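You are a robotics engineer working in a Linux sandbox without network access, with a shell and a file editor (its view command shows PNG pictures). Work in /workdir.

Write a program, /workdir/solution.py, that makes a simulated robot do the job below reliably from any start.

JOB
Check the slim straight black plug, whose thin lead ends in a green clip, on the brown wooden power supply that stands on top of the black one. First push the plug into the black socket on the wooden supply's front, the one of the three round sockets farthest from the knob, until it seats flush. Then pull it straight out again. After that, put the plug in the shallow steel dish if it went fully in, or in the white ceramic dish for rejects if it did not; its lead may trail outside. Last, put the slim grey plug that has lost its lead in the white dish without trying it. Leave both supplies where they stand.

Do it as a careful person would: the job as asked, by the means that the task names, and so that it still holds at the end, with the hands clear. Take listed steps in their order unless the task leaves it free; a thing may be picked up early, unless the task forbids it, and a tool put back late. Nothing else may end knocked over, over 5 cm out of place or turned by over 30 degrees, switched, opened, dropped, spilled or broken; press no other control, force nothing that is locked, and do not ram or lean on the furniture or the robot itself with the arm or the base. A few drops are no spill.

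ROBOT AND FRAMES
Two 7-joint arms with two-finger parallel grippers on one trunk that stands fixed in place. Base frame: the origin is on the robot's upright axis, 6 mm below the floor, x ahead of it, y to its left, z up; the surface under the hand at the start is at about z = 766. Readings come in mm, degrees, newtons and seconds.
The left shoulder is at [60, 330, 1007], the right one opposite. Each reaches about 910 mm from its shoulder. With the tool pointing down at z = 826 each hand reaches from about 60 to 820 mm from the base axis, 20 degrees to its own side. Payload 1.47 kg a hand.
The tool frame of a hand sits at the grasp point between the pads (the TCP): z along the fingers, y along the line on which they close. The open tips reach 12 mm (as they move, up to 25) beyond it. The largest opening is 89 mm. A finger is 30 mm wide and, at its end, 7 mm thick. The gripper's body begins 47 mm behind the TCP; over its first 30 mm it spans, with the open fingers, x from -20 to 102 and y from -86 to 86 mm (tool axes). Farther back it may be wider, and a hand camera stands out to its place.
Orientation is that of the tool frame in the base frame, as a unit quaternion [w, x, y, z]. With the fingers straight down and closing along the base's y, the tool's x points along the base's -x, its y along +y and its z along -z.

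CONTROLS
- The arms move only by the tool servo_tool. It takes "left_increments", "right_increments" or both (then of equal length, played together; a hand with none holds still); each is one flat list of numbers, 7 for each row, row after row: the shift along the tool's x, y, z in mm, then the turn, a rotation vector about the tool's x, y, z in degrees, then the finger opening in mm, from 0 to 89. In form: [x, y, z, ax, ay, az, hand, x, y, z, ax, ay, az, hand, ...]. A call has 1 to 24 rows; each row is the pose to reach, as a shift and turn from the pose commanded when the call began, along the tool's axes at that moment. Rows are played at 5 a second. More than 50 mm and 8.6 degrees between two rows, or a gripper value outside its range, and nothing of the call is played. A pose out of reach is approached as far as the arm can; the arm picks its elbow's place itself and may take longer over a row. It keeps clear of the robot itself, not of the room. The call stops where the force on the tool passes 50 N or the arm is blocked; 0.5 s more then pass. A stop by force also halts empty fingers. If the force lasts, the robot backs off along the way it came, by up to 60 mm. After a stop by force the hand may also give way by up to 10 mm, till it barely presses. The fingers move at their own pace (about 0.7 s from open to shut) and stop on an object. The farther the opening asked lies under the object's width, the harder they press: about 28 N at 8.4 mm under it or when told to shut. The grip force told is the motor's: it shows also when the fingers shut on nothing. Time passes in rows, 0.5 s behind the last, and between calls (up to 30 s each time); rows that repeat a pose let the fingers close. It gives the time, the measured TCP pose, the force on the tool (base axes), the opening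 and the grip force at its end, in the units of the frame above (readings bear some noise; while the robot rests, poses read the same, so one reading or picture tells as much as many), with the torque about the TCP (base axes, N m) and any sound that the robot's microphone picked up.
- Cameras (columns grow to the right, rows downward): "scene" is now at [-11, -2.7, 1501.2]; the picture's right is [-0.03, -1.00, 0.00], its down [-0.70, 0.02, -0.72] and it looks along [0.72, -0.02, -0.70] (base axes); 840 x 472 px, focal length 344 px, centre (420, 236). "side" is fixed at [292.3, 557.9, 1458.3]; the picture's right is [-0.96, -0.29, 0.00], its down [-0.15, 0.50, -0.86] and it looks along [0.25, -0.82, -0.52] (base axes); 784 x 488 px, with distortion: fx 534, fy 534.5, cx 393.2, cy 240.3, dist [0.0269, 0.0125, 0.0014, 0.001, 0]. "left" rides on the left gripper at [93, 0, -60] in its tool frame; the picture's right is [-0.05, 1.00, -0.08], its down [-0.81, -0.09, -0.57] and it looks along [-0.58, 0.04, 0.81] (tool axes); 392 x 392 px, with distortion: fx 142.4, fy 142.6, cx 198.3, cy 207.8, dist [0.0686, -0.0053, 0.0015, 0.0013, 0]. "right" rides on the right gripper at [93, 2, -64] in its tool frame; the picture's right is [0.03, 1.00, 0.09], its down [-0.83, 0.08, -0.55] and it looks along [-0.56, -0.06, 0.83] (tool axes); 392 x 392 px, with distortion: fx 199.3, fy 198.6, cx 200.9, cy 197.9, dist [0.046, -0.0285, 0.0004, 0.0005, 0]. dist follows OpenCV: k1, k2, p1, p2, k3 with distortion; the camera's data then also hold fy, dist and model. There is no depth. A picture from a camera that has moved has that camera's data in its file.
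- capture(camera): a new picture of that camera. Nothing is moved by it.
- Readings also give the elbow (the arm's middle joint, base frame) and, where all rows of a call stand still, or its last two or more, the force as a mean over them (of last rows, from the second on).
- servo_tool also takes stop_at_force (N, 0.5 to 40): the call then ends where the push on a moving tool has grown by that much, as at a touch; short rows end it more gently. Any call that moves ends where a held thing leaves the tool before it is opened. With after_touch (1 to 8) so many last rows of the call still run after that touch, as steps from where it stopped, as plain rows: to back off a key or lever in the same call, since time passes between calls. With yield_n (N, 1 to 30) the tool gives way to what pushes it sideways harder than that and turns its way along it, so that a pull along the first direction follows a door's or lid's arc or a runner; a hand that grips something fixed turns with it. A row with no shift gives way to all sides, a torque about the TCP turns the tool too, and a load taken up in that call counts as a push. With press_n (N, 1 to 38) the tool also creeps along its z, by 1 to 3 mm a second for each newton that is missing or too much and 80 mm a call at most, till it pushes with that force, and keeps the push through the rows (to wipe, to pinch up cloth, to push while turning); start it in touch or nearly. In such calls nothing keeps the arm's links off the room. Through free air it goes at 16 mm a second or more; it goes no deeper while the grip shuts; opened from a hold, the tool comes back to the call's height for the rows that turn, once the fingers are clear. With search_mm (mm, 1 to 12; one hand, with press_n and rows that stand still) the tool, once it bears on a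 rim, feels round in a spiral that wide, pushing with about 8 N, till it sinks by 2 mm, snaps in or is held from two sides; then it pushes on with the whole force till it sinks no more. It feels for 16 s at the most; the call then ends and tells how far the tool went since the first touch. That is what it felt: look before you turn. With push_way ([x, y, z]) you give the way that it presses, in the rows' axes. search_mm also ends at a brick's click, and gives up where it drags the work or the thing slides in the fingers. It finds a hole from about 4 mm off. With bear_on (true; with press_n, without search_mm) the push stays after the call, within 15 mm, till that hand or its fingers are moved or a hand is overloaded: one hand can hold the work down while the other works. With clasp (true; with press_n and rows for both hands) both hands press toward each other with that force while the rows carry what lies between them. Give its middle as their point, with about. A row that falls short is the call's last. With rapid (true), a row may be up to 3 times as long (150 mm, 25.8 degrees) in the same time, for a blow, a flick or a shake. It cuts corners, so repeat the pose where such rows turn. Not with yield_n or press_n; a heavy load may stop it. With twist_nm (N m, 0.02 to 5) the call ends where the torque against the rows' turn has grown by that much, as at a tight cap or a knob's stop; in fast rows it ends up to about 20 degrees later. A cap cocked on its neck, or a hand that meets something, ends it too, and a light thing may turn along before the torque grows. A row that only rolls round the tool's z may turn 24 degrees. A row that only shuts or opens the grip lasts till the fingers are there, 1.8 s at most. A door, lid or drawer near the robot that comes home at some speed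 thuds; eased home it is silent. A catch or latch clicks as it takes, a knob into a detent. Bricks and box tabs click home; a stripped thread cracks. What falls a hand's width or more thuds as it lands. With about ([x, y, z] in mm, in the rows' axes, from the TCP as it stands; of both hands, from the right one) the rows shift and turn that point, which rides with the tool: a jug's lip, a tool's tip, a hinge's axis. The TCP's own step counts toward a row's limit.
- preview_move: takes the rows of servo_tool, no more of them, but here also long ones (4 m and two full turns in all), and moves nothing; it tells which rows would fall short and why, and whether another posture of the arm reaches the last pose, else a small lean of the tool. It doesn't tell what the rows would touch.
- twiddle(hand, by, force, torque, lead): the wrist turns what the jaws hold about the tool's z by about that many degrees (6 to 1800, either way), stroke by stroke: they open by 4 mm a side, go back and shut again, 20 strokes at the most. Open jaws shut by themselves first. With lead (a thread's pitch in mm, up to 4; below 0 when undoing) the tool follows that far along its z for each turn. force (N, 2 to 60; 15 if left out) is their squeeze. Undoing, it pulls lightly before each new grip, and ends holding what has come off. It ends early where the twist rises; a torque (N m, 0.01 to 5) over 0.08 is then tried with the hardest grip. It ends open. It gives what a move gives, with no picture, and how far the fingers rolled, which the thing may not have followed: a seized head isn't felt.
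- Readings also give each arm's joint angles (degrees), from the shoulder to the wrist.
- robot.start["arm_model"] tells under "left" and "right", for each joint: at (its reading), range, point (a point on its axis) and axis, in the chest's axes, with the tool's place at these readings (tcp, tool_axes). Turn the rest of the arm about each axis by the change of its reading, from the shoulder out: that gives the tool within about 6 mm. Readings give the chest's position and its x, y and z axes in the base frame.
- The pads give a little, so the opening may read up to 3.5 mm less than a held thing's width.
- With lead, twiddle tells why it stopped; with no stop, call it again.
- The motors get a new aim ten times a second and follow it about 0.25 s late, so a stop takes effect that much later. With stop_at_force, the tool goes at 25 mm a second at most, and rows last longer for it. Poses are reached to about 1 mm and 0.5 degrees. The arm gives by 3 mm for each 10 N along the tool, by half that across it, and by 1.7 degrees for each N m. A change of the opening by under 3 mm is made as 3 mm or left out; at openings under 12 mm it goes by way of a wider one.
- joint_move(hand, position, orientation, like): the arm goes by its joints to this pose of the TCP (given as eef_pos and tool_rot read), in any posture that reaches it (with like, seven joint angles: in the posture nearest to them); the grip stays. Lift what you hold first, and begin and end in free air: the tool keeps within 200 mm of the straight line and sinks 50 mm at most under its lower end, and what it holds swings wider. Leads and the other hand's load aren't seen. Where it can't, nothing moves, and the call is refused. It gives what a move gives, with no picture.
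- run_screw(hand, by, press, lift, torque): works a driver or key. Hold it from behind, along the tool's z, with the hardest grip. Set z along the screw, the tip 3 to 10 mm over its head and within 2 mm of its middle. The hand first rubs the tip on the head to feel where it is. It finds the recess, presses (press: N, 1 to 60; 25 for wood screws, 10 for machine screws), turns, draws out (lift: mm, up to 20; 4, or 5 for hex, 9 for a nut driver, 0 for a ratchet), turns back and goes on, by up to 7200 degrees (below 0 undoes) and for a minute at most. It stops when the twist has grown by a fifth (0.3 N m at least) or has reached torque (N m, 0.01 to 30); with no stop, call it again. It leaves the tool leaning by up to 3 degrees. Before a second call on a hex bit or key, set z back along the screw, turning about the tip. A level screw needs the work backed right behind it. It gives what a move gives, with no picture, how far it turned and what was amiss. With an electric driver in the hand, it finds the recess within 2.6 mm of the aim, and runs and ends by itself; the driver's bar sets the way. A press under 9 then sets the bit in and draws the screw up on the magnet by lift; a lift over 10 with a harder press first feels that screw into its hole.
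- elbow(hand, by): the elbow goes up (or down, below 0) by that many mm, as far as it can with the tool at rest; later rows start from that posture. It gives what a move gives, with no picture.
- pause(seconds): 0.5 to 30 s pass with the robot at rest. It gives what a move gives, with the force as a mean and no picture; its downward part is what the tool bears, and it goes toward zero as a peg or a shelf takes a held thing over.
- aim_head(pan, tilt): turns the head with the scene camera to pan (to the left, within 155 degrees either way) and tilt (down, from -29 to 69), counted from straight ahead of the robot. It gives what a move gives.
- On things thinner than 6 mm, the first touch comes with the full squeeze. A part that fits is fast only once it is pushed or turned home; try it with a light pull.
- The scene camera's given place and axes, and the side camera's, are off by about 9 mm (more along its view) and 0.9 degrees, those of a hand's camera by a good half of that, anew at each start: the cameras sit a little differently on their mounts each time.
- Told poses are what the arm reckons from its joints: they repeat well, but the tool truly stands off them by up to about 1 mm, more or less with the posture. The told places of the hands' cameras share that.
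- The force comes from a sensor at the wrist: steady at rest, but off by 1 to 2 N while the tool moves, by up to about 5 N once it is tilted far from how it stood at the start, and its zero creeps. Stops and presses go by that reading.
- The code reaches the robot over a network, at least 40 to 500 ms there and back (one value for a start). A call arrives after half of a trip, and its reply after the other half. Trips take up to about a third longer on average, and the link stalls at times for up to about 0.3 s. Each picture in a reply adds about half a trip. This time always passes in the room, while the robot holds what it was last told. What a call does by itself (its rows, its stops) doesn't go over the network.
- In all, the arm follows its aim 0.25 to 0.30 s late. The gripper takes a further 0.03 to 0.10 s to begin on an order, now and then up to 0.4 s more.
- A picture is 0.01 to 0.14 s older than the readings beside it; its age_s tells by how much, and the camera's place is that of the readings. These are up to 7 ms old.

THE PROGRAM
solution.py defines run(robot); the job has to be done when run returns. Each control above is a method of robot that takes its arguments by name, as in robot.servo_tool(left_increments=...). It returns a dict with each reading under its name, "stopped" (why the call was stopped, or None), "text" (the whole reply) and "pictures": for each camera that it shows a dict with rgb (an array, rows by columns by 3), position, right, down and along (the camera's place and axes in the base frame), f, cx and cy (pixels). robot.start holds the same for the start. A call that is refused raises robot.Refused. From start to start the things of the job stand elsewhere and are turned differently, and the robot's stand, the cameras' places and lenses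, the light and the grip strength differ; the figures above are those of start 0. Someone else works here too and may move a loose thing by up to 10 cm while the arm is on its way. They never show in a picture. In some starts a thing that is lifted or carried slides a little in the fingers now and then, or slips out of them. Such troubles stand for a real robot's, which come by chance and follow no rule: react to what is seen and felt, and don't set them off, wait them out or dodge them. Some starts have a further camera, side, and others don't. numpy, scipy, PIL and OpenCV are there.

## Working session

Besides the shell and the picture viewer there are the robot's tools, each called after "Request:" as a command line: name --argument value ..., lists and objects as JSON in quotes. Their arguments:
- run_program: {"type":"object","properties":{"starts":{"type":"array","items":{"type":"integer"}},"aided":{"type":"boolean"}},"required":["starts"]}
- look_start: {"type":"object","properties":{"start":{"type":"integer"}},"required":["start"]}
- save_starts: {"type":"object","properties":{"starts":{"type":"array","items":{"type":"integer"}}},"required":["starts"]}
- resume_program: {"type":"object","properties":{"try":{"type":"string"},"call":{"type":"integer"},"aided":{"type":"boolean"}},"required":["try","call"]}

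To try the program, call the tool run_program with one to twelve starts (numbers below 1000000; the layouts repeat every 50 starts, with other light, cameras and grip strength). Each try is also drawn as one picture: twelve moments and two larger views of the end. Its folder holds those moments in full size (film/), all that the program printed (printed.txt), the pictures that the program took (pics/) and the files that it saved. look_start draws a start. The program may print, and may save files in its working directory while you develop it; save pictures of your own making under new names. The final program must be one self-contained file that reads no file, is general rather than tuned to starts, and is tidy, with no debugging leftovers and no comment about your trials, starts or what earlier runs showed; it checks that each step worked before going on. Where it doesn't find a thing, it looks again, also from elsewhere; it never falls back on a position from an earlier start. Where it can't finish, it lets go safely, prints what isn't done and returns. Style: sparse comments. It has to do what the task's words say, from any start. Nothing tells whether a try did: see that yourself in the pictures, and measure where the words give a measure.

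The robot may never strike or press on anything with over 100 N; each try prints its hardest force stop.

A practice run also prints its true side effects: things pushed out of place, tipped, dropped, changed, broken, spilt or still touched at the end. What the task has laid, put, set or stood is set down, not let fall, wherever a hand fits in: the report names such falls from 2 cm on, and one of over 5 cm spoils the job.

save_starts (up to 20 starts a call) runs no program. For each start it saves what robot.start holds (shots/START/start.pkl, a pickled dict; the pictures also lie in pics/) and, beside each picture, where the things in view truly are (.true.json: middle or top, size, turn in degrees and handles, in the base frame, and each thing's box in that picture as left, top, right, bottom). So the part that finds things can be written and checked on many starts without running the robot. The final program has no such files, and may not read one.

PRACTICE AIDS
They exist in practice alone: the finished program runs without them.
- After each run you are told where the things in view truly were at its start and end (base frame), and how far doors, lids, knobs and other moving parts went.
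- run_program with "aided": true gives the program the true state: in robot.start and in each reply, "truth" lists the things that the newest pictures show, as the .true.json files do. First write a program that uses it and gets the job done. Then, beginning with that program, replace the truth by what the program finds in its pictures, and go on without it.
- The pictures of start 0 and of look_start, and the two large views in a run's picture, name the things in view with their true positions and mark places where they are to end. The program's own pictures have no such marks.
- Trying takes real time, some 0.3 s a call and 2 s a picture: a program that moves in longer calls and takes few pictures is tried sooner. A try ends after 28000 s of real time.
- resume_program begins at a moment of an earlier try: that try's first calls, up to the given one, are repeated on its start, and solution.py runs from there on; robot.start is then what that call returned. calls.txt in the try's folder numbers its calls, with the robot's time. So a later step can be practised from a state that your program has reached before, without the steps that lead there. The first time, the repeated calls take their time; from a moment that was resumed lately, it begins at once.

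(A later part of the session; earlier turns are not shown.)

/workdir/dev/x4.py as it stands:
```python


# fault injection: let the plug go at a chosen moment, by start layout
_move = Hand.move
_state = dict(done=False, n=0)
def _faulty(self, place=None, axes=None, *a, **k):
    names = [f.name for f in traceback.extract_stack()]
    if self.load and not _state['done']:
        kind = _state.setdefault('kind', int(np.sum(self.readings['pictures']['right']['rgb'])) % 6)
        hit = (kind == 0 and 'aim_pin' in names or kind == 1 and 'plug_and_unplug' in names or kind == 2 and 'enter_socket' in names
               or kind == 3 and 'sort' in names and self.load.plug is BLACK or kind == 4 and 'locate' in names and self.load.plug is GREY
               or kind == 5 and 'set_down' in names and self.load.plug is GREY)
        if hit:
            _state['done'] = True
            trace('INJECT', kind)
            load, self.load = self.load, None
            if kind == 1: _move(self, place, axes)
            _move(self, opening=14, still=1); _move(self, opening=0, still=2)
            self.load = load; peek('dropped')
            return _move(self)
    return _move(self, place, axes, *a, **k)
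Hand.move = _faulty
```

```bash
cd /workdir && cat mk.sh && wc -l dev/vision.py dev/motion.py dev/wrap.py dev/x4.py && cat dev/motion.py
```

```text
#!/bin/sh
cd /workdir && cat dev/vision.py dev/motion.py $1 dev/wrap.py > solution.py && python -c "import solution"
  287 dev/vision.py
  608 dev/motion.py
   45 dev/wrap.py
   22 dev/x4.py
  962 total


def tool_axes(heading, lean):
    """The tool pointing down, leaning towards heading, with its camera on the upper side."""
    return turn(Z, heading) @ turn(Y, -lean) @ np.diag([1, -1, -1])


def nearest_turn(degrees, period=360):
    return (degrees + period / 2) % period - period / 2


def facing(point):
    """A heading of the right hand over this point at which its arm stays clear of the trunk."""
    return np.clip(90 + (380 - point[0]) / 5, 90, 120)


def middle(thing, pose):
    return pose[:3] - thing.length / 2 * ahead(pose[3]) if isinstance(thing, Plug) else pose


def grasp_pose(plug, pose, heading, lean):
    """Where the hand pinches a lying plug, with its fingertips on the ground."""
    axes = tool_axes(heading, lean)
    front, rear = CORNERS @ axes.T
    way = ahead(heading)
    if lean == GRIP_LEAN:
        place = pose[:3] - (front @ way + BARE_LENGTH) * way
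    else:
        place = middle(plug, pose) - (rear @ way + (10 if lean else 15)) * way
    return place - (rear[2] + plug.radius) * Z, axes


class Setback(Exception):
    """A step did not work and may be tried again."""


class Slipped(Setback):
    """The held plug left the fingers."""


class Hand:
    def __init__(self, robot, readings, seen, side):
        self.robot, self.readings, self.seen, self.side = robot, readings, seen, side
        self.opening = 89
        self.load = None
        self.mount = np.zeros(3)
        self.sounds = ''

    def read(self, name):
        return np.array(self.readings[f'{self.side}_{name}'], float)

    @property
    def place(self):
        return self.read('eef_pos')

    @property
    def axes(self):
        return Rotation.from_quat(np.roll(self.read('tool_rot'), -1)).as_matrix()

    @property
    def force(self):
        return self.read('wrist_force')

    @property
    def gap(self):
        return float(self.read('finger_gap'))

    def view(self):
        self.readings.update(self.robot.capture(camera=self.side))
        return View(self.readings['pictures'][self.side], self.axes @ self.mount)

    def rows(self, place, axes, step, degrees):
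        way = np.r_[(place - self.place) @ self.axes,
                    Rotation.from_matrix(self.axes.T @ axes).as_rotvec(degrees=True)]
        count = int(max(np.linalg.norm(way[:3]) / step, np.linalg.norm(way[3:]) / degrees)) + 1
        return [[*way * (row + 1) / count, self.opening] for row in range(count)]

    def send(self, control, rows, **options):
        return control(**{f'{self.side}_increments': np.ravel(rows[:24]).tolist()}, **options)

    def can_reach(self, place, axes):
        return 'fall short' not in self.send(self.robot.preview_move, self.rows(place, axes, 60, 10))['text']

    def move(self, place=None, axes=None, opening=None, step=45, still=0, **options):
        """Go in a straight line; tells whether the move was stopped."""
        place = self.place if place is None else place
        axes = self.axes if axes is None else axes
        self.opening = self.opening if opening is None else opening
        for _ in range(4):
            rows = self.rows(place, axes, step, 8)
            reply = self.send(self.robot.servo_tool, rows + rows[-1:] * still, **options)
            self.readings.update(reply)
            self.sounds += ' '.join(line for line in reply['text'].splitlines() if 'heard' in line)
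            if self.load and self.gap < 3.5:
                lost = self.load.plug
                self.release()
                raise Slipped(f'the {lost.name} left the fingers')
            if reply['stopped'] or len(rows) <= 24:
                break
        return bool(reply['stopped'])

    def shift(self, way, **options):
        return self.move(self.place + way, **options)

    def go(self, place, axes, opening=None, within=3):
        """Move through free air and make sure that the pose was reached."""
        for _ in range(3):
            stopped = self.move(place, axes, opening)
            off = np.linalg.norm(self.place - place) + 30 * np.linalg.norm(self.axes - axes)
            if off < within or stopped:
                break
        if off > max(within, 6):
            raise Setback(f'the {self.side} hand did not reach {np.round(place)}')

    def touch(self, way, step=0.8, force=3):
        return self.shift(way, step=step, stop_at_force=force)

    def press(self, way, force, still, **options):
        self.move(still=still, press_n=force, push_way=(way @ self.axes).tolist(), **options)

    def lower(self, place, axes):
        """Feel the way down to a pose on the ground; tells how far above it the hand met something."""
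        if not self.move(place + 8 * Z, axes, step=3, stop_at_force=4):
            self.move(place + 7 * Z, axes)
        if not self.touch((place[2] - self.place[2] - 10) * Z):
            raise Setback('the hand found no ground')
        return self.place[2] - place[2]

    def grip(self, load):
        self.move(opening=0, still=3)
        trace('grip', self.gap, self.read('gripper_force'))
        if not 5 < self.gap < 11.5:
            self.release()
            raise Setback(f'the fingers missed the {load.plug.name}')
        self.load = load

    def release(self):
        if self.load:
            self.seen[self.load.plug] = self.place + self.axes @ self.load.middle
        self.load = None
        self.move(opening=15, still=2)


class Job:
    def __init__(self, robot):
        self.robot = robot
        self.readings = dict(robot.start)
        self.seen = {}
        self.left, self.right = (Hand(robot, self.readings, self.seen, side) for side in ('left', 'right'))
        self.table = ROUGH_TABLE
        self.supply = None
        self.first_shots, self.first_seen, self.doubted = [], {}, {}
        self.taken = set()
        self.bumps = []
        self.tries = 0
        self.seated = False

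    # Getting about

    def on_table(self, point, height=0):
        return np.array([point[0], point[1], self.table + height])

    def rise(self, height=SAFE_HEIGHT):
        if self.right.place[2] < self.table + height - 5:
            self.right.move(self.on_table(self.right.place, height), step=25)

    def unwind(self):
        """Raise the empty right hand and bring its arm into the posture that reaches all of the work."""
        hand = self.right
        axes = tool_axes(80, 15)
        self.rise()
        hand.move(RIGHT_REST, axes)
        trace('rest', hand.read('joint angles'))
        if abs(hand.read('joint angles') - ELBOW_OUT).max() > 45:
            orientation = np.roll(Rotation.from_matrix(axes).as_quat(), 1).tolist()
            with contextlib.suppress(self.robot.Refused):
                self.readings.update(self.robot.joint_move(hand='right', position=RIGHT_REST.tolist(),
                                                           orientation=orientation, like=ELBOW_OUT))
            trace('unwound', hand.read('joint angles'))

    # Looking

    def spot_supply(self):
        places = grid(np.arange(500, 950, 8), np.arange(-450, 350, 8), [ROUGH_TABLE + SOCKET_HEIGHT])
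        for pan, tilt, yaws in ((-3, 46, 15), (-25, 38, 45), (20, 38, 45)):
            self.robot.aim_head(pan=pan, tilt=tilt)
            view = View(self.robot.capture(camera='scene')['pictures']['scene'])
            pose, score = find_stack(view, places, span(yaws, 15), False)
            trace('scene stack', pose, score)
            if score > 0.7:
                return pose
        raise Setback('the wooden supply was not found')

    def find_supply(self):
        hand = self.right
        self.left.move(LEFT_REST, tool_axes(180, 0))
        hand.move(np.array([330, -380, 1200]), tool_axes(90, 0))
        pose = self.spot_supply()

        def look_from(offset, lean, opening):
            hand.move(pose[:3] + turn(Z, pose[3]) @ offset, tool_axes(pose[3], lean), opening, still=2)
            return hand.view()

        hand.mount = np.zeros(3)
        places = pose[:3] + grid(span(85, 5), span(40, 5), span(25, 5))
        pose, score = find_stack(look_from([-210, -40, 50], 75, 89), places, [pose[3]], True)
        trace('hand stack', pose, score)
        if score < 0.6:
            raise Setback('the hand camera does not show the wooden supply')
        shots = [(look_from(offset, 65, opening), (hand.place, hand.axes), hand.gap)
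                 for offset, opening in (([-150, -30, 0], 89), ([-105, -30, -35], 50))]
        hand.mount, score = find_mount(shots)
        trace('mount', hand.mount, score)
        views = [view for view, *_ in shots]
        for view in views:
            view.eye += hand.axes @ hand.mount
        pose[:3] += hand.axes @ hand.mount
        pose, _ = fit_front(views[:1], pose, True)
        pose, score = fit_front(views + [look_from([-100, 30, -35], 65, 20)], pose, True)
        trace('front', pose, score)
        hand.shift(-80 * ahead(pose[3]) + 50 * Z)
        if score < FRONT_SCORE:
            raise Setback('the sockets were not found')
        self.supply, self.table = pose, pose[2] - SOCKET_HEIGHT
        self.unwind()

    def look_down(self, point, height, back):
        """A picture from above with the point ahead of the fingers, taken clear of the supplies."""
        place, heading = self.on_table(point, height), facing(point)
        if point[0] > self.supply[0] - 130:
            place[0], heading = min(point[0], self.supply[0] - 110 + back), 0
        self.rise()
        self.right.move(place - back * ahead(heading), tool_axes(heading, 33))
        return self.right.view()

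    def sightings(self, view, thing, centre, reach, headings=ALL_ROUND, grounds=(WOOD, CLOTH), count=1):
        """Likely poses of a thing near centre with their scores, the best first."""
        if isinstance(thing, Plug):
            centre = self.on_table(centre, thing.radius)
            return ranked(found for ground in grounds
                          for found in find_plugs(view, thing, ground, centre, reach, headings, count))
        places = self.on_table(centre) + grid(span(reach, 3), span(reach, 3), [0]).reshape(-1, 3)
        if thing is WHITE:
            # The steel dish's bright floor looks much like the white dish.
            apart = np.linalg.norm(places - self.seen[STEEL], axis=1)
            places = places[apart >= min(STEEL.radius, apart.max())]
        return [find_dish(view, thing, places, headings)]

    def sweep(self):
        """Pictures of the table from above, each with the middle and the reach of what it shows."""
        areas = [([440, y], 220) for y in (150, -20, -190, -360)] + [(self.supply[:2] - [90, 0], 130)]
        return [(self.look_down(centre, 190, 130), centre, reach) for centre, reach in areas]

    def is_clutter(self, thing, pose, score):
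        """Whether what looks like a plug lay there already when the plug was still elsewhere."""
        place = middle(thing, pose)
        if isinstance(thing, Dish) or np.linalg.norm(place - self.first_seen.get(thing, place)) < 25:
            return False
        view, *_ = min(self.first_shots, key=lambda shot: np.linalg.norm(place[:2] - shot[1]))
        before = self.sightings(view, thing, place, 8, [pose[3]])[0][1]
        trace('  clutter?', place[:2], score, before)
        return before > score - 0.2

    def spot(self, thing, shots, grounds=(WOOD, CLOTH), count=5):
        found = ranked(sighting for view, centre, reach in shots
                       for sighting in self.sightings(view, thing, centre, reach, ALL_ROUND, grounds, count))
        trace('spot', thing.name, *[(p[:2].round().tolist(), round(float(q), 2)) for p, q in found[:4]])
        return (middle(thing, pose) for pose, score in found if not self.is_clutter(thing, pose, score))

    def survey(self):
        self.first_shots = self.sweep()
        for thing in (STEEL, WHITE, GREY, BLACK):
            self.seen[thing] = next(self.spot(thing, self.first_shots[:-1], [WOOD], 2))
            if isinstance(thing, Dish):
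                self.locate(thing)

    def guesses(self, thing):
        last = self.seen[thing]
        yield last
        yield from itertools.islice(self.spot(thing, [(self.look_down(last, 170, 140), last, 150)]), 3)
        yield from itertools.islice(self.spot(thing, self.sweep()), 6)

    def locate(self, thing):
        """Look for a thing where it was last seen, then around there, then all over the table."""
        for guess in self.guesses(thing):
            view = self.look_down(guess, 110, 80)
            for pose, score in self.sightings(view, thing, guess, 45, count=2):
                trace('locate', thing.name, pose, score)
                if score > thing.score and not self.is_clutter(thing, pose, score):
                    self.seen[thing] = middle(thing, pose)
                    self.first_seen.setdefault(thing, self.seen[thing])
                    for dish in {STEEL, WHITE} - {thing}:
                        place, score = self.sightings(view, dish, pose, 150)[0]
                        if score > dish.score:
                            self.seen[dish] = place
                    return pose
        raise Setback(f'the {thing.name} was not found')

    def confirm(self, thing, pose, headings):
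        """The thing's pose from close by; where the hand's shadow hides it, two like sightings from above will do."""
        close, score = self.sightings(self.right.view(), thing, middle(thing, pose), 6, headings)[0]
        trace('close', thing.name, close - pose, score)
        if score > 0.5 and abs(close - pose).max() < 7:
            return close
        if abs(self.doubted.pop(thing, 0) - pose).max() < 4:
            return pose
        self.doubted[thing] = pose
        raise Setback(f'the {thing.name} is no longer seen where it was')

    def lies_in(self, plug, dish):
        centre = self.on_table(self.locate(dish), DISH_FLOOR + plug.radius)
        area = grid(span(dish.radius, 1), span(dish.radius, 1), [0])[:, :, 0]
        inside = np.linalg.norm(area, axis=-1) < dish.floor_radius - 5
        colours = self.look_down(centre, 85, 65).sample(centre + area)
        floor = blur(shades(colours * 200 / np.median(colours[inside] + 1)), 2)[inside] @ plug.tint
        trace('in dish', plug.name, dish.name, floor.max() - np.median(floor))
        return floor.max() - np.median(floor) > 1

    # Picking up and setting down

    def clashes(self, plug, place, axes):
        """How many points of the hand would lie inside known things at this pose."""
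        points = place + HAND_POINTS @ axes.T
        rounds = [(self.seen[dish], dish.radius + 2, dish.height + 2) for dish in (STEEL, WHITE)]
        rounds += [(self.seen[GREY if plug is BLACK else BLACK], 22, 10)] + [(bump, 30, 10) for bump in self.bumps]
        count = sum(np.sum((np.linalg.norm(points[:, :2] - centre[:2], axis=1) < radius)
                           & (points[:, 2] < self.table + height)) for centre, radius, height in rounds)
        local = (points - self.supply[:3]) @ supply_axes(self.supply)
        return count + TOO_CLOSE * np.sum(((local > [-28, -190, -200]) & (local < [200, 35, CASE_TOP + 10])).all(1))

    def pick(self, plug, pose, heading, lean):
        hand = self.right
        place, axes = grasp_pose(plug, pose, heading, lean)
        hand.go(place + 45 * Z, axes, 22)
        hand.move(place + 22 * Z, axes, step=4, stop_at_force=4)
        close = self.confirm(plug, pose, [pose[3]])
        place, axes = grasp_pose(plug, close, heading + close[3] - pose[3], lean)
        hand.opening = 19
        height = hand.lower(place, axes)
        trace('touch', hand.place - place)
        if height > 7:
            self.bumps.append(middle(plug, close))
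            raise Setback(f'something is in the way beside the {plug.name}')
        points = np.array([close[:3], middle(plug, close)]) + height * Z - hand.place
        hand.grip(Load(plug, *points @ hand.axes * [1, 0, 1], lean))
        self.taken.add(plug)
        peek('gripped')
        self.rise()

    def pick_from_above(self, plug, pose, best_heading):
        """Take a plug only to carry it; tells the heading of the hand."""
        off = nearest_turn(pose[3] - best_heading, 180)
        offs = [off] if abs(off) < 60 else [off, off - np.sign(off) * 180]
        grasps = [(best_heading + off, lean) for off in offs for lean in (0, 20, 40)]
        counts = {grasp: self.clashes(plug, *grasp_pose(plug, pose, *grasp)) for grasp in grasps}
        trace('grasps', counts)
        for grasp in sorted(grasps, key=counts.get):
            if counts[grasp] < TOO_CLOSE and self.right.can_reach(*grasp_pose(plug, pose, *grasp)):
                self.pick(plug, pose, *grasp)
                return grasp[0]
        raise Setback(f'the hand cannot get at the {plug.name}')

    def set_down(self, spot, heading, dish=None):
        hand = self.right
        plug, tip, centre, lean = hand.load
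        axes = tool_axes(heading, min(lean, dish.lean) if dish else lean)
        lowest = min((axes @ tip)[2] - 2, (axes @ CORNERS[1])[2])
        place = self.on_table(spot - axes @ centre, (DISH_FLOOR if dish else 0) - lowest)
        hand.go(place + 55 * Z, axes)
        if dish:
            hand.move(place + (dish.height + 6) * Z, axes, step=4, stop_at_force=4)
            self.confirm(dish, spot, heading + span(100, 10))
        peek('over')
        if hand.lower(place, axes) > 25:
            raise Setback(f'something is in the way under the {plug.name}')
        trace('set down', hand.place - place)
        hand.release()
        self.rise()

    def lay_down(self, heading=90):
        """Lay the held plug on the table where the leaning hand has room to take it from behind."""
        plug = self.right.load.plug

        def cost(spot):
            tips = [spot + plug.length / 2 * ahead(heading) + side * X for side in (-12, 12)]
            count = sum(self.clashes(plug, *grasp_pose(plug, tip, heading, GRIP_LEAN)) for tip in tips)
            return count, np.linalg.norm(spot - self.first_seen[plug])

        spots = self.first_seen[plug] + grid(np.arange(-60, 31, 15), span(60, 15), [0]).reshape(-1, 3)
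        self.rise()
        self.set_down(min(spots, key=cost), heading)

    def take_black(self):
        """Get the black plug into the fingers so that its pin stands out ahead of them."""
        hand = self.right
        if hand.load and hand.load.lean == GRIP_LEAN:
            return
        if hand.load:
            self.lay_down()
        for _ in range(4):
            self.unwind()
            pose = self.locate(BLACK)
            grasp = grasp_pose(BLACK, pose, pose[3], GRIP_LEAN)
            trace('clashes', self.clashes(BLACK, *grasp))
            if abs(nearest_turn(pose[3] - 55)) < 75 and not self.clashes(BLACK, *grasp) and hand.can_reach(*grasp):
                self.pick(BLACK, pose, pose[3], GRIP_LEAN)
                return
            spin = np.clip(nearest_turn(80 - pose[3]), -90, 90)
            self.lay_down(self.pick_from_above(BLACK, pose, 45 - spin / 2) + spin)
        raise Setback('there is no room to take the black plug from behind')

    # Trying the plug

    @contextlib.contextmanager
    def supply_held(self):
        """Bear down on the wooden supply with the left hand, as it slides under a light push."""
        hand = self.left
        spot = self.supply[:3] + supply_axes(self.supply) @ [28, -6, CASE_TOP]
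        reach = spot[:2] - LEFT_SHOULDER
        heading = np.degrees(np.arctan2(reach[1], reach[0]))
        axes = tool_axes(heading - 12, 72) @ turn(Z, -30)
        place = spot - axes @ CORNERS[1]
        halfway = np.array([430, 220, 1130]), tool_axes(-100, 30)
        hand.move(*halfway, 0)
        try:
            hand.go(place + 25 * Z - 120 * axes[:, 2], axes)
            hand.go(place + 14 * Z, axes, within=14)
            idle = hand.force
            if not hand.touch(-24 * Z, 1.2, 4):
                raise Setback('the left hand did not meet the top of the supply')
            # A stretched arm pushes outward as it bears down, so the push leans back a little.
            for moment in (19500, 17000, 15000):
                force = min(moment / np.linalg.norm(reach), 26)
                hand.press(turn(Z, heading) @ turn(Y, 6) @ -Z, force, 11, bear_on=True)
                trace('left press', force, hand.force - idle, hand.place - place)
                if (hand.force - idle)[2] > 0.7 * force:
                    break
            else:
                raise Setback('the supply is not held down')
            yield
        finally:
            hand.shift(50 * Z, step=6)
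            hand.move(place + 30 * Z - 120 * axes[:, 2], axes)
            hand.move(*halfway)
            hand.move(LEFT_REST, tool_axes(180, 0))

    @property
    def way_in(self):
        return ahead(self.supply[3])

    @property
    def pin(self):
        """Where the held plug's tip is, counted from the socket: inward, to the left and up."""
        hand = self.right
        return (hand.place + hand.axes @ hand.load.tip - self.supply[:3]) @ turn(Z, self.supply[3])

    def aim_pin(self, spot, within=3):
        frame = turn(Z, self.supply[3])
        axes = frame @ turn(X, PLUG_ROLL) @ tool_axes(0, GRIP_LEAN)
        self.right.go(self.supply[:3] + frame @ spot - axes @ self.right.load.tip, axes, within=within)

    def poke(self, depth, force):
        """Feel straight ahead, at most to this depth; tells the depth reached."""
        self.right.touch((depth - self.pin[0]) * self.way_in, 0.6, force)
        trace('poke', [0, 8 * (depth == 9), self.pokes], self.pin, self.right.force)
        return self.pin[0]

    def enter_socket(self):
        """Poke at the likeliest spots until the pin goes in; dragging it would turn the plug in the fingers."""
        self.aim_pin([-7, 8, 0])
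        self.pokes = 0
        misses = [max(self.poke(9, 2.5), self.poke(9, 2.5))]
        spots = grid([0], span(7, 0.25), span(7, 0.25)).reshape(-1, 3)
        odds = (1 + np.sum((spots @ turn(X, PLUG_ROLL) / [1, 1.8, 2.8]) ** 2, axis=1)) ** -2
        while len(misses) < 30 and (panel := np.median(misses[-5:] + misses[:1])) < 5:
            self.pokes += 1
            spot = spots[odds.argmax()]
            self.right.shift((panel - 3 - self.pin[0]) * self.way_in)
            self.aim_pin(spot + (panel - 3) * X, 0.8)
            for force in (2.5, 6, 6):
                if not 0.35 < abs(self.poke(panel + 13, force) - panel) < 5:
                    break
            if self.pin[0] > panel + 5:
                return True
            misses.append(min(self.pin[0], panel + 0.3))
            for tried, width in ((self.pin, 1.3), (spot, 0.5)):
                odds *= 1 - 0.97 * np.exp(-(np.linalg.norm((spots - tried)[:, 1:], axis=1) / width) ** 4)
        return False

    def feed(self, distance, idle):
        """Step along the socket's axis, giving way to sideways forces; tells the push on the socket."""
        hand, way = self.right, self.way_in
        sideways = np.cross(np.cross(way, hand.force - idle), way)
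        hand.shift(distance * way + 0.25 * sideways * (np.linalg.norm(sideways) > 1), still=1)
        trace('feed', distance, self.pin, hand.force - idle, self.left.force, hand.gap)
        return (idle - hand.force) @ way

    def push_home(self, idle):
        for _ in range(24):
            snapped = 'snap' in self.right.sounds
            if self.feed(1.4, idle) > MOST_PUSH or snapped:
                break
        peek('pushed')

    def pull_out(self, idle):
        hand = self.right
        load, place = hand.load, hand.place
        for _ in range(40):
            try:
                self.feed(-2.5 if self.pin[0] > 2 else -7, idle)
            except Slipped:
                if 'pop' in hand.sounds:
                    raise
                hand.move(place, step=2, stop_at_force=4)
                hand.grip(load)
            if self.pin[0] < -12:
                return
        raise Setback('the black plug does not come out')

    def plug_and_unplug(self):
        hand = self.right
        views = []
        for depth in (-70, -24):
            self.aim_pin(depth * X)
            views.append(hand.view())
        peek('carried')
        pose, score = fit_front(views, self.supply, False)
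        trace('refit', pose, score)
        if score < FRONT_SCORE:
            raise Setback('the sockets are no longer where they were')
        self.supply, idle = pose, hand.force
        if self.enter_socket():
            hand.sounds = ''
            try:
                self.push_home(idle)
                self.pull_out(idle)
            finally:
                self.seated = 'snap' in hand.sounds or 'pop' in hand.sounds
        self.tries += 1

    def try_black(self):
        hand = self.right
        while not self.seated and self.tries < MOST_TRIES:
            self.take_black()
            self.rise(170)
            self.aim_pin(-160 * X)
            clear = hand.place
            with self.supply_held():
                try:
                    self.plug_and_unplug()
                finally:
                    hand.move(clear, step=12)
            hand.move(clear + 20 * Z, tool_axes(45, 10))
            trace('turned down', hand.read('joint angles'))
            if not self.seated and self.tries < MOST_TRIES:
                trace('NOT SEATED')
                self.lay_down()
        print('The black plug went fully in.' if self.seated else 'The black plug did not go fully in.')

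    # Sorting

    def sort(self, plug):
        dish = STEEL if plug is BLACK and self.seated else WHITE
        if not self.right.load:
            self.unwind()
            if plug in self.taken and self.lies_in(plug, dish):
                return
            pose = self.locate(plug)
            self.pick_from_above(plug, pose, facing(pose) - 30)
        spot = self.locate(dish)
        self.set_down(spot, facing(spot), dish)
        if not self.lies_in(plug, dish):
            raise Setback(f'the {plug.name} is not in the {dish.name}')

    def check_dishes(self):
        self.sort(BLACK)
        self.sort(GREY)

    def withdraw(self):
        if self.right.load:
            self.lay_down()
        self.rise(220)

    def persist(self, step):
        """Run a step, again after each setback; tells whether it was done in the end."""
        for _ in range(6):
            try:
                step()
                return True
            except (Setback, self.robot.Refused) as trouble:
                print('Setback:', trouble)
                trace('SETBACK', trouble)
        return False


def run(robot):
    job = Job(robot)
    steps = [('find the socket', job.find_supply),
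             ('find the plugs and the dishes', job.survey),
             ('push the black plug in and pull it out', job.try_black),
             ('put the black plug in its dish', lambda: job.sort(BLACK)),
             ('put the grey plug in the white dish', lambda: job.sort(GREY)),
             ('see that both plugs are still in their dishes', job.check_dishes)]
    while steps and job.persist(steps[0][1]):
        steps.pop(0)
    if not job.persist(job.withdraw):
        steps.append(('let go and move clear', None))
    print('Not done: ' + '; '.join(name for name, _ in steps) + '.' if steps else 'Done.')
```

```bash
cd /workdir && cat dev/vision.py
```

```text
"""Try the black plug in the wooden supply's black socket, then sort both plugs into the dishes.

Lengths are in mm, angles in degrees and forces in N.
"""
import contextlib
import itertools
from collections import namedtuple

import cv2
import numpy as np
from scipy.optimize import minimize
from scipy.spatial.transform import Rotation

X, Y, Z = np.eye(3)

# Shapes. The supply's frame has its origin at the black socket, x into the case and y to the left.
BROWN, DARK, PALE, PINK = (140, 100, 85), (70, 70, 76), (190, 190, 195), (235, 185, 175)
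WOOD, CLOTH, GLAZE = (100, 90, 83), (205, 205, 185), (220, 220, 224)
METAL, RUBBER, SLATE = (205, 205, 210), (84, 85, 94), (170, 172, 210)
FRONT = (-106.4, 24, -10.8, 53.5)
SOCKET_HEIGHT, CASE_TOP, CASE_ROLL = 156, 55, 2.7
Part = namedtuple('Part', 'y z half_y half_z is_round height colour')
FRONT_PARTS = (
    Part(0, 0, 4.3, 4.3, True, 2.8, DARK),
    Part(-25.9, 0, 5, 5, True, 2.8, (185, 80, 80)),
    Part(-58.8, 0, 5, 5, True, 2.8, (105, 108, 140)),
    Part(-15.4, 30.3, 22.8, 12.4, False, 2, DARK),
    Part(-57.1, 23.5, 7.6, 3.5, False, 1, (95, 95, 98)),
    Part(-80.5, 37.4, 8.2, 9.9, False, 2, (170, 170, 170)),
    Part(-83.5, 9, 7.5, 7.5, True, 13, DARK),
)
FRONT_MARKS = (
    Part(0, 0, 3, 3, True, 2.8, (140, 140, 140)),
    Part(0, 0, 2, 2, True, 2.8, DARK),
    Part(-25.9, 0, 3, 3, True, 2.8, (170, 150, 150)),
    Part(-25.9, 0, 2, 2, True, 2.8, DARK),
    Part(-58.8, 0, 3, 3, True, 2.8, (150, 150, 155)),
    Part(-58.8, 0, 2, 2, True, 2.8, DARK),
    Part(-57.1, 24.2, 6, 1.3, False, 1, PALE),
)
# A plug's sections run back from its tip: (from, to, radius, colour). A sighting counts from the given score on.
# Its tint weighs brightness and blueness, so that the plug stands out by more than 1 from a dish.
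Plug = namedtuple('Plug', 'name length radius score tint sections')
BLACK = Plug('black plug', 42, 4.4, 0.72, (-1 / 64, 0),
             ((0, 14.5, 2, METAL), (14.5, 33, 4.2, RUBBER), (33, 42, 3, RUBBER), (42, 60, 1, RUBBER)))
GREY = Plug('grey plug', 33, 4.2, 0.85, (0, 1 / 18),
            ((0, 13.5, 2, METAL), (13.5, 28, 4.4, SLATE), (28, 33.5, 3.3, SLATE)))
Dish = namedtuple('Dish', 'name radius height floor_radius lean score')
STEEL = Dish('steel dish', 49.5, 19, 37, 48, 0.85)
WHITE = Dish('white dish', 37.5, 35, 25, 25, 0.87)
DISH_FLOOR = 2.5

# The hand, in its tool frame: the front and rear corner of the shut fingertips, and its outline.
CORNERS = np.array([[15, 0, 25], [-15, 0, 25]])
HAND_POINTS = np.array([(x, side * y, z) for xs, y, z in (
    ((-15, 0, 15), 16, 25), ((-15, 15), 16, 10), ((-15, 15), 20, -5), ((-15, 15), 32, -25),
    ((-20, 40), 60, -47), ((102,), 25, -47), ((-62,), 20, -80)) for x in xs for side in (-1, 0, 1)])
# What a hand holds: its tip and middle in the tool frame, and the lean at which it was taken.
Load = namedtuple('Load', 'plug tip middle lean')

ROUGH_TABLE, SAFE_HEIGHT = 762, 100
LEFT_SHOULDER = np.array([60, 330])
LEFT_REST, RIGHT_REST = np.array([300, 330, 1200]), np.array([410, -200, 1000])
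ELBOW_OUT = [-80, 60, 100, 125, -50, 80, -35]
GRIP_LEAN, PLUG_ROLL, BARE_LENGTH = 55, 48, 16.5
FRONT_SCORE, MOST_PUSH, MOST_TRIES, TOO_CLOSE = 0.42, 31, 4, 100
ALL_ROUND = range(0, 360, 10)


def turn(axis, degrees):
    return Rotation.from_rotvec(np.multiply(axis, degrees), degrees=True).as_matrix()


def ahead(heading):
    return turn(Z, heading) @ X


def grid(*ranges):
    return np.stack(np.meshgrid(*ranges, indexing='ij'), -1).astype(float)


def span(half, step):
    return np.arange(-(half // step), half // step + 1) * step


def ranked(found):
    return sorted(found, key=lambda item: -item[1])


def blur(image, sigma):
    return cv2.GaussianBlur(np.float32(image), (0, 0), sigma)


def likeness(seen, model):
    """Normalised correlation of colour lists, damped where the picture is featureless."""
    seen = seen - seen.mean(-2, keepdims=True)
    model = model - model.mean(0)
    spread = (seen ** 2).mean((-1, -2)) + 16
    return (seen * model).mean((-1, -2)) / np.sqrt(spread * (model ** 2).mean())


def climb(score, start, steps):
    """The nearest maximum of score and its value; entries whose step is 0 stay fixed."""
    basis = np.diag(np.array(steps, float))[np.flatnonzero(steps)]
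    simplex = np.vstack([np.zeros(len(basis)), np.eye(len(basis))])
    best = minimize(lambda v: -score(start + v @ basis), simplex[0], method='Nelder-Mead',
                    options=dict(initial_simplex=simplex, xatol=0.02, fatol=1e-5, maxfev=600))
    return start + best.x @ basis, -best.fun


class View:
    """A picture that can be sampled at points of the base frame."""

    def __init__(self, picture, shift=0):
        self.image = np.float32(255 * (picture['rgb'] / 255) ** 0.6)
        self.eye = np.array(picture['position'], float) + shift
        self.axes = np.column_stack([picture[key] for key in ('right', 'down', 'along')])
        self.focal = picture['f'], picture.get('fy', picture['f'])
        self.centre = picture['cx'], picture['cy']
        self.dist = picture.get('dist', [0] * 5)

    def sample(self, points):
        local = (points - self.eye) @ self.axes
        depth = np.maximum(local[..., 2], 1)
        x, y = local[..., 0] / depth, local[..., 1] / depth
        k1, k2, p1, p2, k3 = self.dist
        r = np.minimum(x * x + y * y, 2.5)
        gain = 1 + r * (k1 + r * (k2 + r * k3)) + 2 * np.clip(p1 * y + p2 * x, -0.1, 0.1)
        u = self.focal[0] * (x * gain + p2 * r) + self.centre[0]
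        v = self.focal[1] * (y * gain + p1 * r) + self.centre[1]
        maps = [np.float32(m).reshape(-1, m.shape[-1]) for m in (u, v)]
        return cv2.remap(self.image, *maps, cv2.INTER_LINEAR, borderValue=WOOD).reshape(points.shape)

    def pixel_size(self, point):
        return np.linalg.norm(point - self.eye) / self.focal[0]


def finger_outline(gap):
    """Points on the fingertips' outline in the tool frame, and the way outward at each."""
    tip = np.array([0, gap / 2, np.sqrt(55 ** 2 - (gap / 2 - 9) ** 2) - 31])
    edges = (((15.5, 2.5, 0), (15.5, 6.5, 0), (0.7, 0, 0.7)), ((15.5, 7, -1), (15.5, 7, -9), (0, 1, 0)),
             ((12, 0, -1), (-12, 0, -1), (0, -0.7, 0.7)), ((-15, 0, -4), (-15, 0, -22), (-0.7, -0.7, 0)))
    points = np.vstack([np.linspace(a, b, 10) + tip for a, b, _ in edges])
    outward = np.repeat([way for _, _, way in edges], 10, axis=0)
    return np.vstack([points, points * [1, -1, 1]]), np.vstack([outward, outward * [1, -1, 1]])


def find_mount(shots):
    """How far the hand camera sits from its told place (tool axes), by the fingers it sees."""
    mount = np.zeros(3)
    for half, step, width in ((18, 1.5, 1.6), (2.5, 0.5, 0.8), (0.8, 0.1, 0.6)):
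        tries = mount + grid(*[span(half, step)] * 3).reshape(-1, 1, 3)
        score = 0
        for view, (place, axes), gap in shots:
            points, outward = finger_outline(gap)
            outer, inner = (view.sample(place + (points + side * outward - tries) @ axes.T).mean(-1)
                            for side in (width, -width))
            score = score + np.tanh((outer - inner) * width / 100).mean(1) / len(shots)
        mount = tries[score.argmax(), 0]
    return mount, score.max()


def supply_axes(pose):
    return turn(Z, pose[3]) @ turn(X, CASE_ROLL)


def paint_front(points, eye):
    """Colours seen from eye at points of the supply's front plane, both in the supply's frame."""
    colours = np.full(points.shape, BROWN, np.float32)
    slope = (eye - points) / -eye[0]
    layers = [(part, level) for part in FRONT_PARTS for level in np.linspace(0, part.height, 7)]
    for part, level in layers + [(mark, mark.height) for mark in FRONT_MARKS]:
        off = abs((points + level * slope)[..., 1:] - [part.y, part.z]) / [part.half_y, part.half_z]
        colours[(np.linalg.norm(off, axis=-1) if part.is_round else off.max(-1)) < 1] = part.colour
    return colours


def stack_model():
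    """Coloured points on the wooden supply's front and top and on the black supply's front."""
    front = grid([0], np.arange(-103, 24, 5), np.arange(-5, 53, 7)).reshape(-1, 3)
    top = grid(np.arange(6, 172, 20), np.arange(-99, 20, 11.6), [CASE_TOP]).reshape(-1, 3)
    below = grid([-9], np.arange(-70, 10, 12), np.arange(-130, -12, 16)).reshape(-1, 3)
    colours = (paint_front(front, np.array([-500, -40, 350])),
               np.where(abs(top[:, 1:2] + 41) < 52, PINK, (125, 100, 108)),
               np.where((below[:, 1:2] > -54) & (below[:, 2:] < -24), (170, 170, 175), DARK))
    return np.vstack([front, top, below]), np.vstack(colours)


def find_stack(view, places, yaws, free_height):
    """Rough pose (x, y, z, yaw) of the wooden supply among the given ones, and its score."""
    points, colours = stack_model()
    found = []
    places = places.reshape(-1, 1, 3)
    for yaw, some in itertools.product(yaws, np.array_split(places, 1 + len(places) // 1000)):
        scores = likeness(view.sample(some + points @ supply_axes([0, 0, 0, yaw]).T), colours)
        found.append((scores.max(), *some[scores.argmax(), 0], yaw))
    return climb(lambda pose: likeness(view.sample(pose[:3] + points @ supply_axes(pose).T), colours),
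                 np.array(max(found)[1:]), (4, 4, 4 * free_height, 3))


def fit_front(views, pose, free_turn):
    """Exact pose of the wooden supply from the parts on its front, and its score."""
    step = 0.4
    points = grid([0], np.arange(*FRONT[:2], step), np.arange(*FRONT[2:], step))[0]
    sparse = points[::2, ::2]
    patches = [(abs(sparse[..., 1:] - [part.y, part.z]) < [part.half_y + 4, part.half_z + 4]).all(-1)
               for part in FRONT_PARTS[:-1]]
    used = np.any(patches, axis=0)
    sparse, patches = sparse[used], [patch[used] for patch in patches]

    def score(pose):
        seen = [view.sample(pose[:3] + sparse @ supply_axes(pose).T) for view in views]
        return np.mean([likeness(a[patch], b[patch]) for a, b in zip(seen, models) for patch in patches])

    for sigma in (2, 0.7, 0.7):
        eyes = [(view.eye - pose[:3]) @ supply_axes(pose) for view in views]
        models = [blur(paint_front(points, eye), sigma / step)[::2, ::2][used] for eye in eyes]
        pose, quality = climb(score, pose, sigma * np.array([1, 1, 1, free_turn]))
    return pose, quality


def find_dish(view, dish, places, headings):
    """The place among the given ones where the dish's rim shows best at these headings, and its score."""
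    outward = np.array([ahead(heading) for heading in headings])

    def score(feet, width):
        rim = feet[..., None, :] + dish.height * Z
        inner, outer = (view.sample(rim + outward * (dish.radius + side)) for side in (-width, width))
        floor = view.sample(rim + outward * 0.7 * dish.floor_radius - 5 * Z)
        edge, bright = (np.tanh((inside - outer) @ [-1, 0, 2] / 20).mean(-1) for inside in (inner, floor))
        return np.minimum(edge, bright) + edge / 10

    scores = np.concatenate([score(some, 4) for some in np.array_split(places, 1 + len(places) // 5000)])
    near = places[scores.argmax()] + grid(span(6, 0.5), span(6, 0.5), [0]).reshape(-1, 3)
    scores = (score(near, 4) + score(near, 1.5)) / 2
    return near[scores.argmax()], scores.max()


def shades(colours):
    """Brightness and blueness; the latter shows a dark plug on dark wood even in shadow."""
    blueness = 250 * np.log((colours[..., 2] + 20) / (colours[..., 0] + 20))
    return np.stack([colours.mean(-1), blueness], -1)


def plug_model(plug, ground, step, sigma):
    """Points round a plug whose tip is at the origin and points along x, and its contrast there."""
    across = np.ravel(span(8, step)[:, None] + np.array([-1, 0, 1]) * step / 3)
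    fine = grid(np.arange(-plug.length - 6, 7, step / 3), across, [0])[:, :, 0]
    colours = np.full(fine.shape, ground, np.float32)
    for start, end, radius, colour in plug.sections:
        colours[(-fine[..., 0] >= start) & (-fine[..., 0] < end) & (abs(fine[..., 1]) < radius)] = colour
    model = shades(blur(colours, 3 * sigma / step)[1::3, 1::3])
    return fine[1::3, 1::3], model - model.mean(1, keepdims=True)


def match_plug(seen, model):
    """Correlation of the model with each window of seen, plain and normalised across the plug."""
    rows, cols = model.shape[:2]
    match = cv2.matchTemplate(seen, model, cv2.TM_CCORR) / model.size / model.std()
    mean, square = (cv2.blur(a, (cols, 1), anchor=(0, 0)) for a in (seen, seen ** 2))
    spread = cv2.blur((square - mean ** 2).mean(-1), (1, rows), anchor=(0, 0))
    return match, match / np.sqrt(spread[:match.shape[0], :match.shape[1]] + 16)


def find_plugs(view, plug, ground, centre, reach, headings, count):
    """The likeliest poses (tip x, y, z and heading) of a plug lying level with centre, with their scores."""
    sigma = 0.6 * view.pixel_size(centre)
    step = np.clip(1.3 * sigma, 1, 1.6)
    points, model = plug_model(plug, ground, step, max(sigma, 0.9))
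    area = grid(span(reach + 30, step), span(reach + 10, step), [0])[:, :, 0]
    peaks = []
    for heading in headings:
        match = match_plug(shades(view.sample(centre + area @ turn(Z, heading).T)), model)[1]
        top = np.argwhere(match >= cv2.dilate(match, np.ones((15, 15))))
        for i, j in top[np.argsort(-match[tuple(top.T)])[:count]]:
            peaks.append((match[i, j], *(centre + turn(Z, heading) @ (area[i, j] - points[0, 0])), heading))
    points, model = plug_model(plug, ground, 0.5, sigma)

    def scores(pose):
        return np.ravel(match_plug(shades(view.sample(pose[:3] + points @ turn(Z, pose[3]).T)), model))

    found = []
    for peak in sorted(peaks, reverse=True):
        if len(found) < count and all(np.linalg.norm(pose[:3] - peak[1:4]) > 40 for pose, _ in found):
            pose = climb(lambda pose: scores(pose).clip(0).prod(), np.array(peak[1:]), (1, 1, 0, 4))[0]
            found.append((pose, scores(pose)[1]))
    return found
```

```bash
cd /workdir && cat dev/wrap.py dev/x4.py dev/sm.sh
```

```text
# ---- development wrapper ----
import pickle, sys, traceback, time
np.set_printoptions(precision=2, suppress=True, linewidth=200, legacy='1.25')
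_P = None
class _Proxy:
    def __init__(s, r):
        s.r = r; s.start = r.start; s.Refused = r.Refused; s.st = dict(r.start); s.T = {}; s.log = []; s.J = []; s.n = 0; s.out = open('trace.txt', 'w'); s.note(r.start)
    def note(s, o):
        s.st.update(o)
        t = o.get('truth')
        if t and o.get('pictures'):
            for x in (t['things'] if isinstance(t, dict) else t): s.T[x['name']] = dict(x, n=s.n)
    def pose(s, h):
        return np.array(s.st[h + '_eef_pos'], float), Rotation.from_quat(np.roll(s.st[h + '_tool_rot'], -1)).as_matrix()
    def __getattr__(s, name):
        def call(tag=None, **kw):
            o = getattr(s.r, name)(**kw); s.n += 1; s.note(o)
            ex = [l for l in o['text'].split('\n') if l and not l.startswith(('left', 'right', 'chest', 'head', 'clock'))]
            if name != 'capture': s.J.append((s.n, sys._getframe(2).f_code.co_name + '/' + sys._getframe(3).f_code.co_name, {h: (s.pose(h), s.st[h + '_joint angles'], s.st[h + '_elbow']) for h in ('left', 'right')}))
            if name == 'capture':
                f = sys._getframe(1); names = []
                while f and len(names) < 3: names.append(f.f_code.co_name); f = f.f_back
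                s.log.append(dict(tag=tag or '/'.join(names), n=s.n, cam=kw['camera'], pic=o['pictures'][kw['camera']], L=s.pose('left'), R=s.pose('right'), T=dict(s.T), gap=(s.st['left_finger_gap'], s.st['right_finger_gap'])))
            elif ex and 'as much as was asked' not in ex[0] and name != 'preview_move': trace('   >>', name, ' | '.join(ex)[:330])
            return {k: v for k, v in o.items() if k != 'truth'}
        return call
def trace(*a):
    print(f"[{_P.n} p{len(_P.log) - 1} t{_P.st['clock']:.0f}]", *[round(float(x), 2) if isinstance(x, (float, np.floating)) else x for x in a], file=_P.out, flush=True)
def peek(tag):
    if 'truth' not in _P.start: return
    _P.capture(tag=tag, camera='right'); p, R = _P.pose('right')
    t = min((_P.T[n] for n in ('straight black plug', 'straight grey plug') if n in _P.T), key=lambda t: np.linalg.norm(t['centre'] - p))
    w = _P.T['wooden power supply']
    trace('   TRUTH', tag, t['name'][9:14], t['centre'], t['yaw'], t['tilt'], 'in tool', (t['centre'] - p) @ R, 'fresh' if t['n'] == _P.n else 'OLD', 'supply', w['centre'], w['yaw'])
_run = run
def run(robot):
    global _P
    _P = _Proxy(robot); t0 = time.process_time()
    try: _run(_P)
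    except Exception: trace(traceback.format_exc()[-600:]); print(traceback.format_exc()[-200:])
    trace('end cpu', time.process_time() - t0)
    pickle.dump(_P.J, open('joints.pkl', 'wb'))
    pickle.dump(_P.log, open('log.pkl', 'wb'))


# fault injection: let the plug go at a chosen moment, by start layout
_move = Hand.move
_state = dict(done=False, n=0)
def _faulty(self, place=None, axes=None, *a, **k):
    names = [f.name for f in traceback.extract_stack()]
    if self.load and not _state['done']:
        kind = _state.setdefault('kind', int(np.sum(self.readings['pictures']['right']['rgb'])) % 6)
        hit = (kind == 0 and 'aim_pin' in names or kind == 1 and 'plug_and_unplug' in names or kind == 2 and 'enter_socket' in names
               or kind == 3 and 'sort' in names and self.load.plug is BLACK or kind == 4 and 'locate' in names and self.load.plug is GREY
               or kind == 5 and 'set_down' in names and self.load.plug is GREY)
        if hit:
            _state['done'] = True
            trace('INJECT', kind)
            load, self.load = self.load, None
            if kind == 1: _move(self, place, axes)
            _move(self, opening=14, still=1); _move(self, opening=0, still=2)
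            self.load = load; peek('dropped')
            return _move(self)
    return _move(self, place, axes, *a, **k)
Hand.move = _faulty
#!/bin/sh
# usage: sm.sh RUN PATTERN [width]
for d in $(ls -d /workdir/runs/$1_start* | sort -t t -k3 -n); do echo "== ${d##*start}: $(grep -E "$2" $d/trace.txt | sed -E 's/^\[([0-9]+) p[0-9-]+ t[0-9]+\] /\1 /' | tr -s ' ' | cut -c1-${3:-150} | tr '\n' ';')"; done
```

```bash
cd /workdir && sed -i "s/self.readings\['pictures'\]\['right'\]\['rgb'\]/self.robot.start['pictures']['right']['rgb']/" dev/x4.py && ./mk.sh && echo ok
```

```text
ok
```

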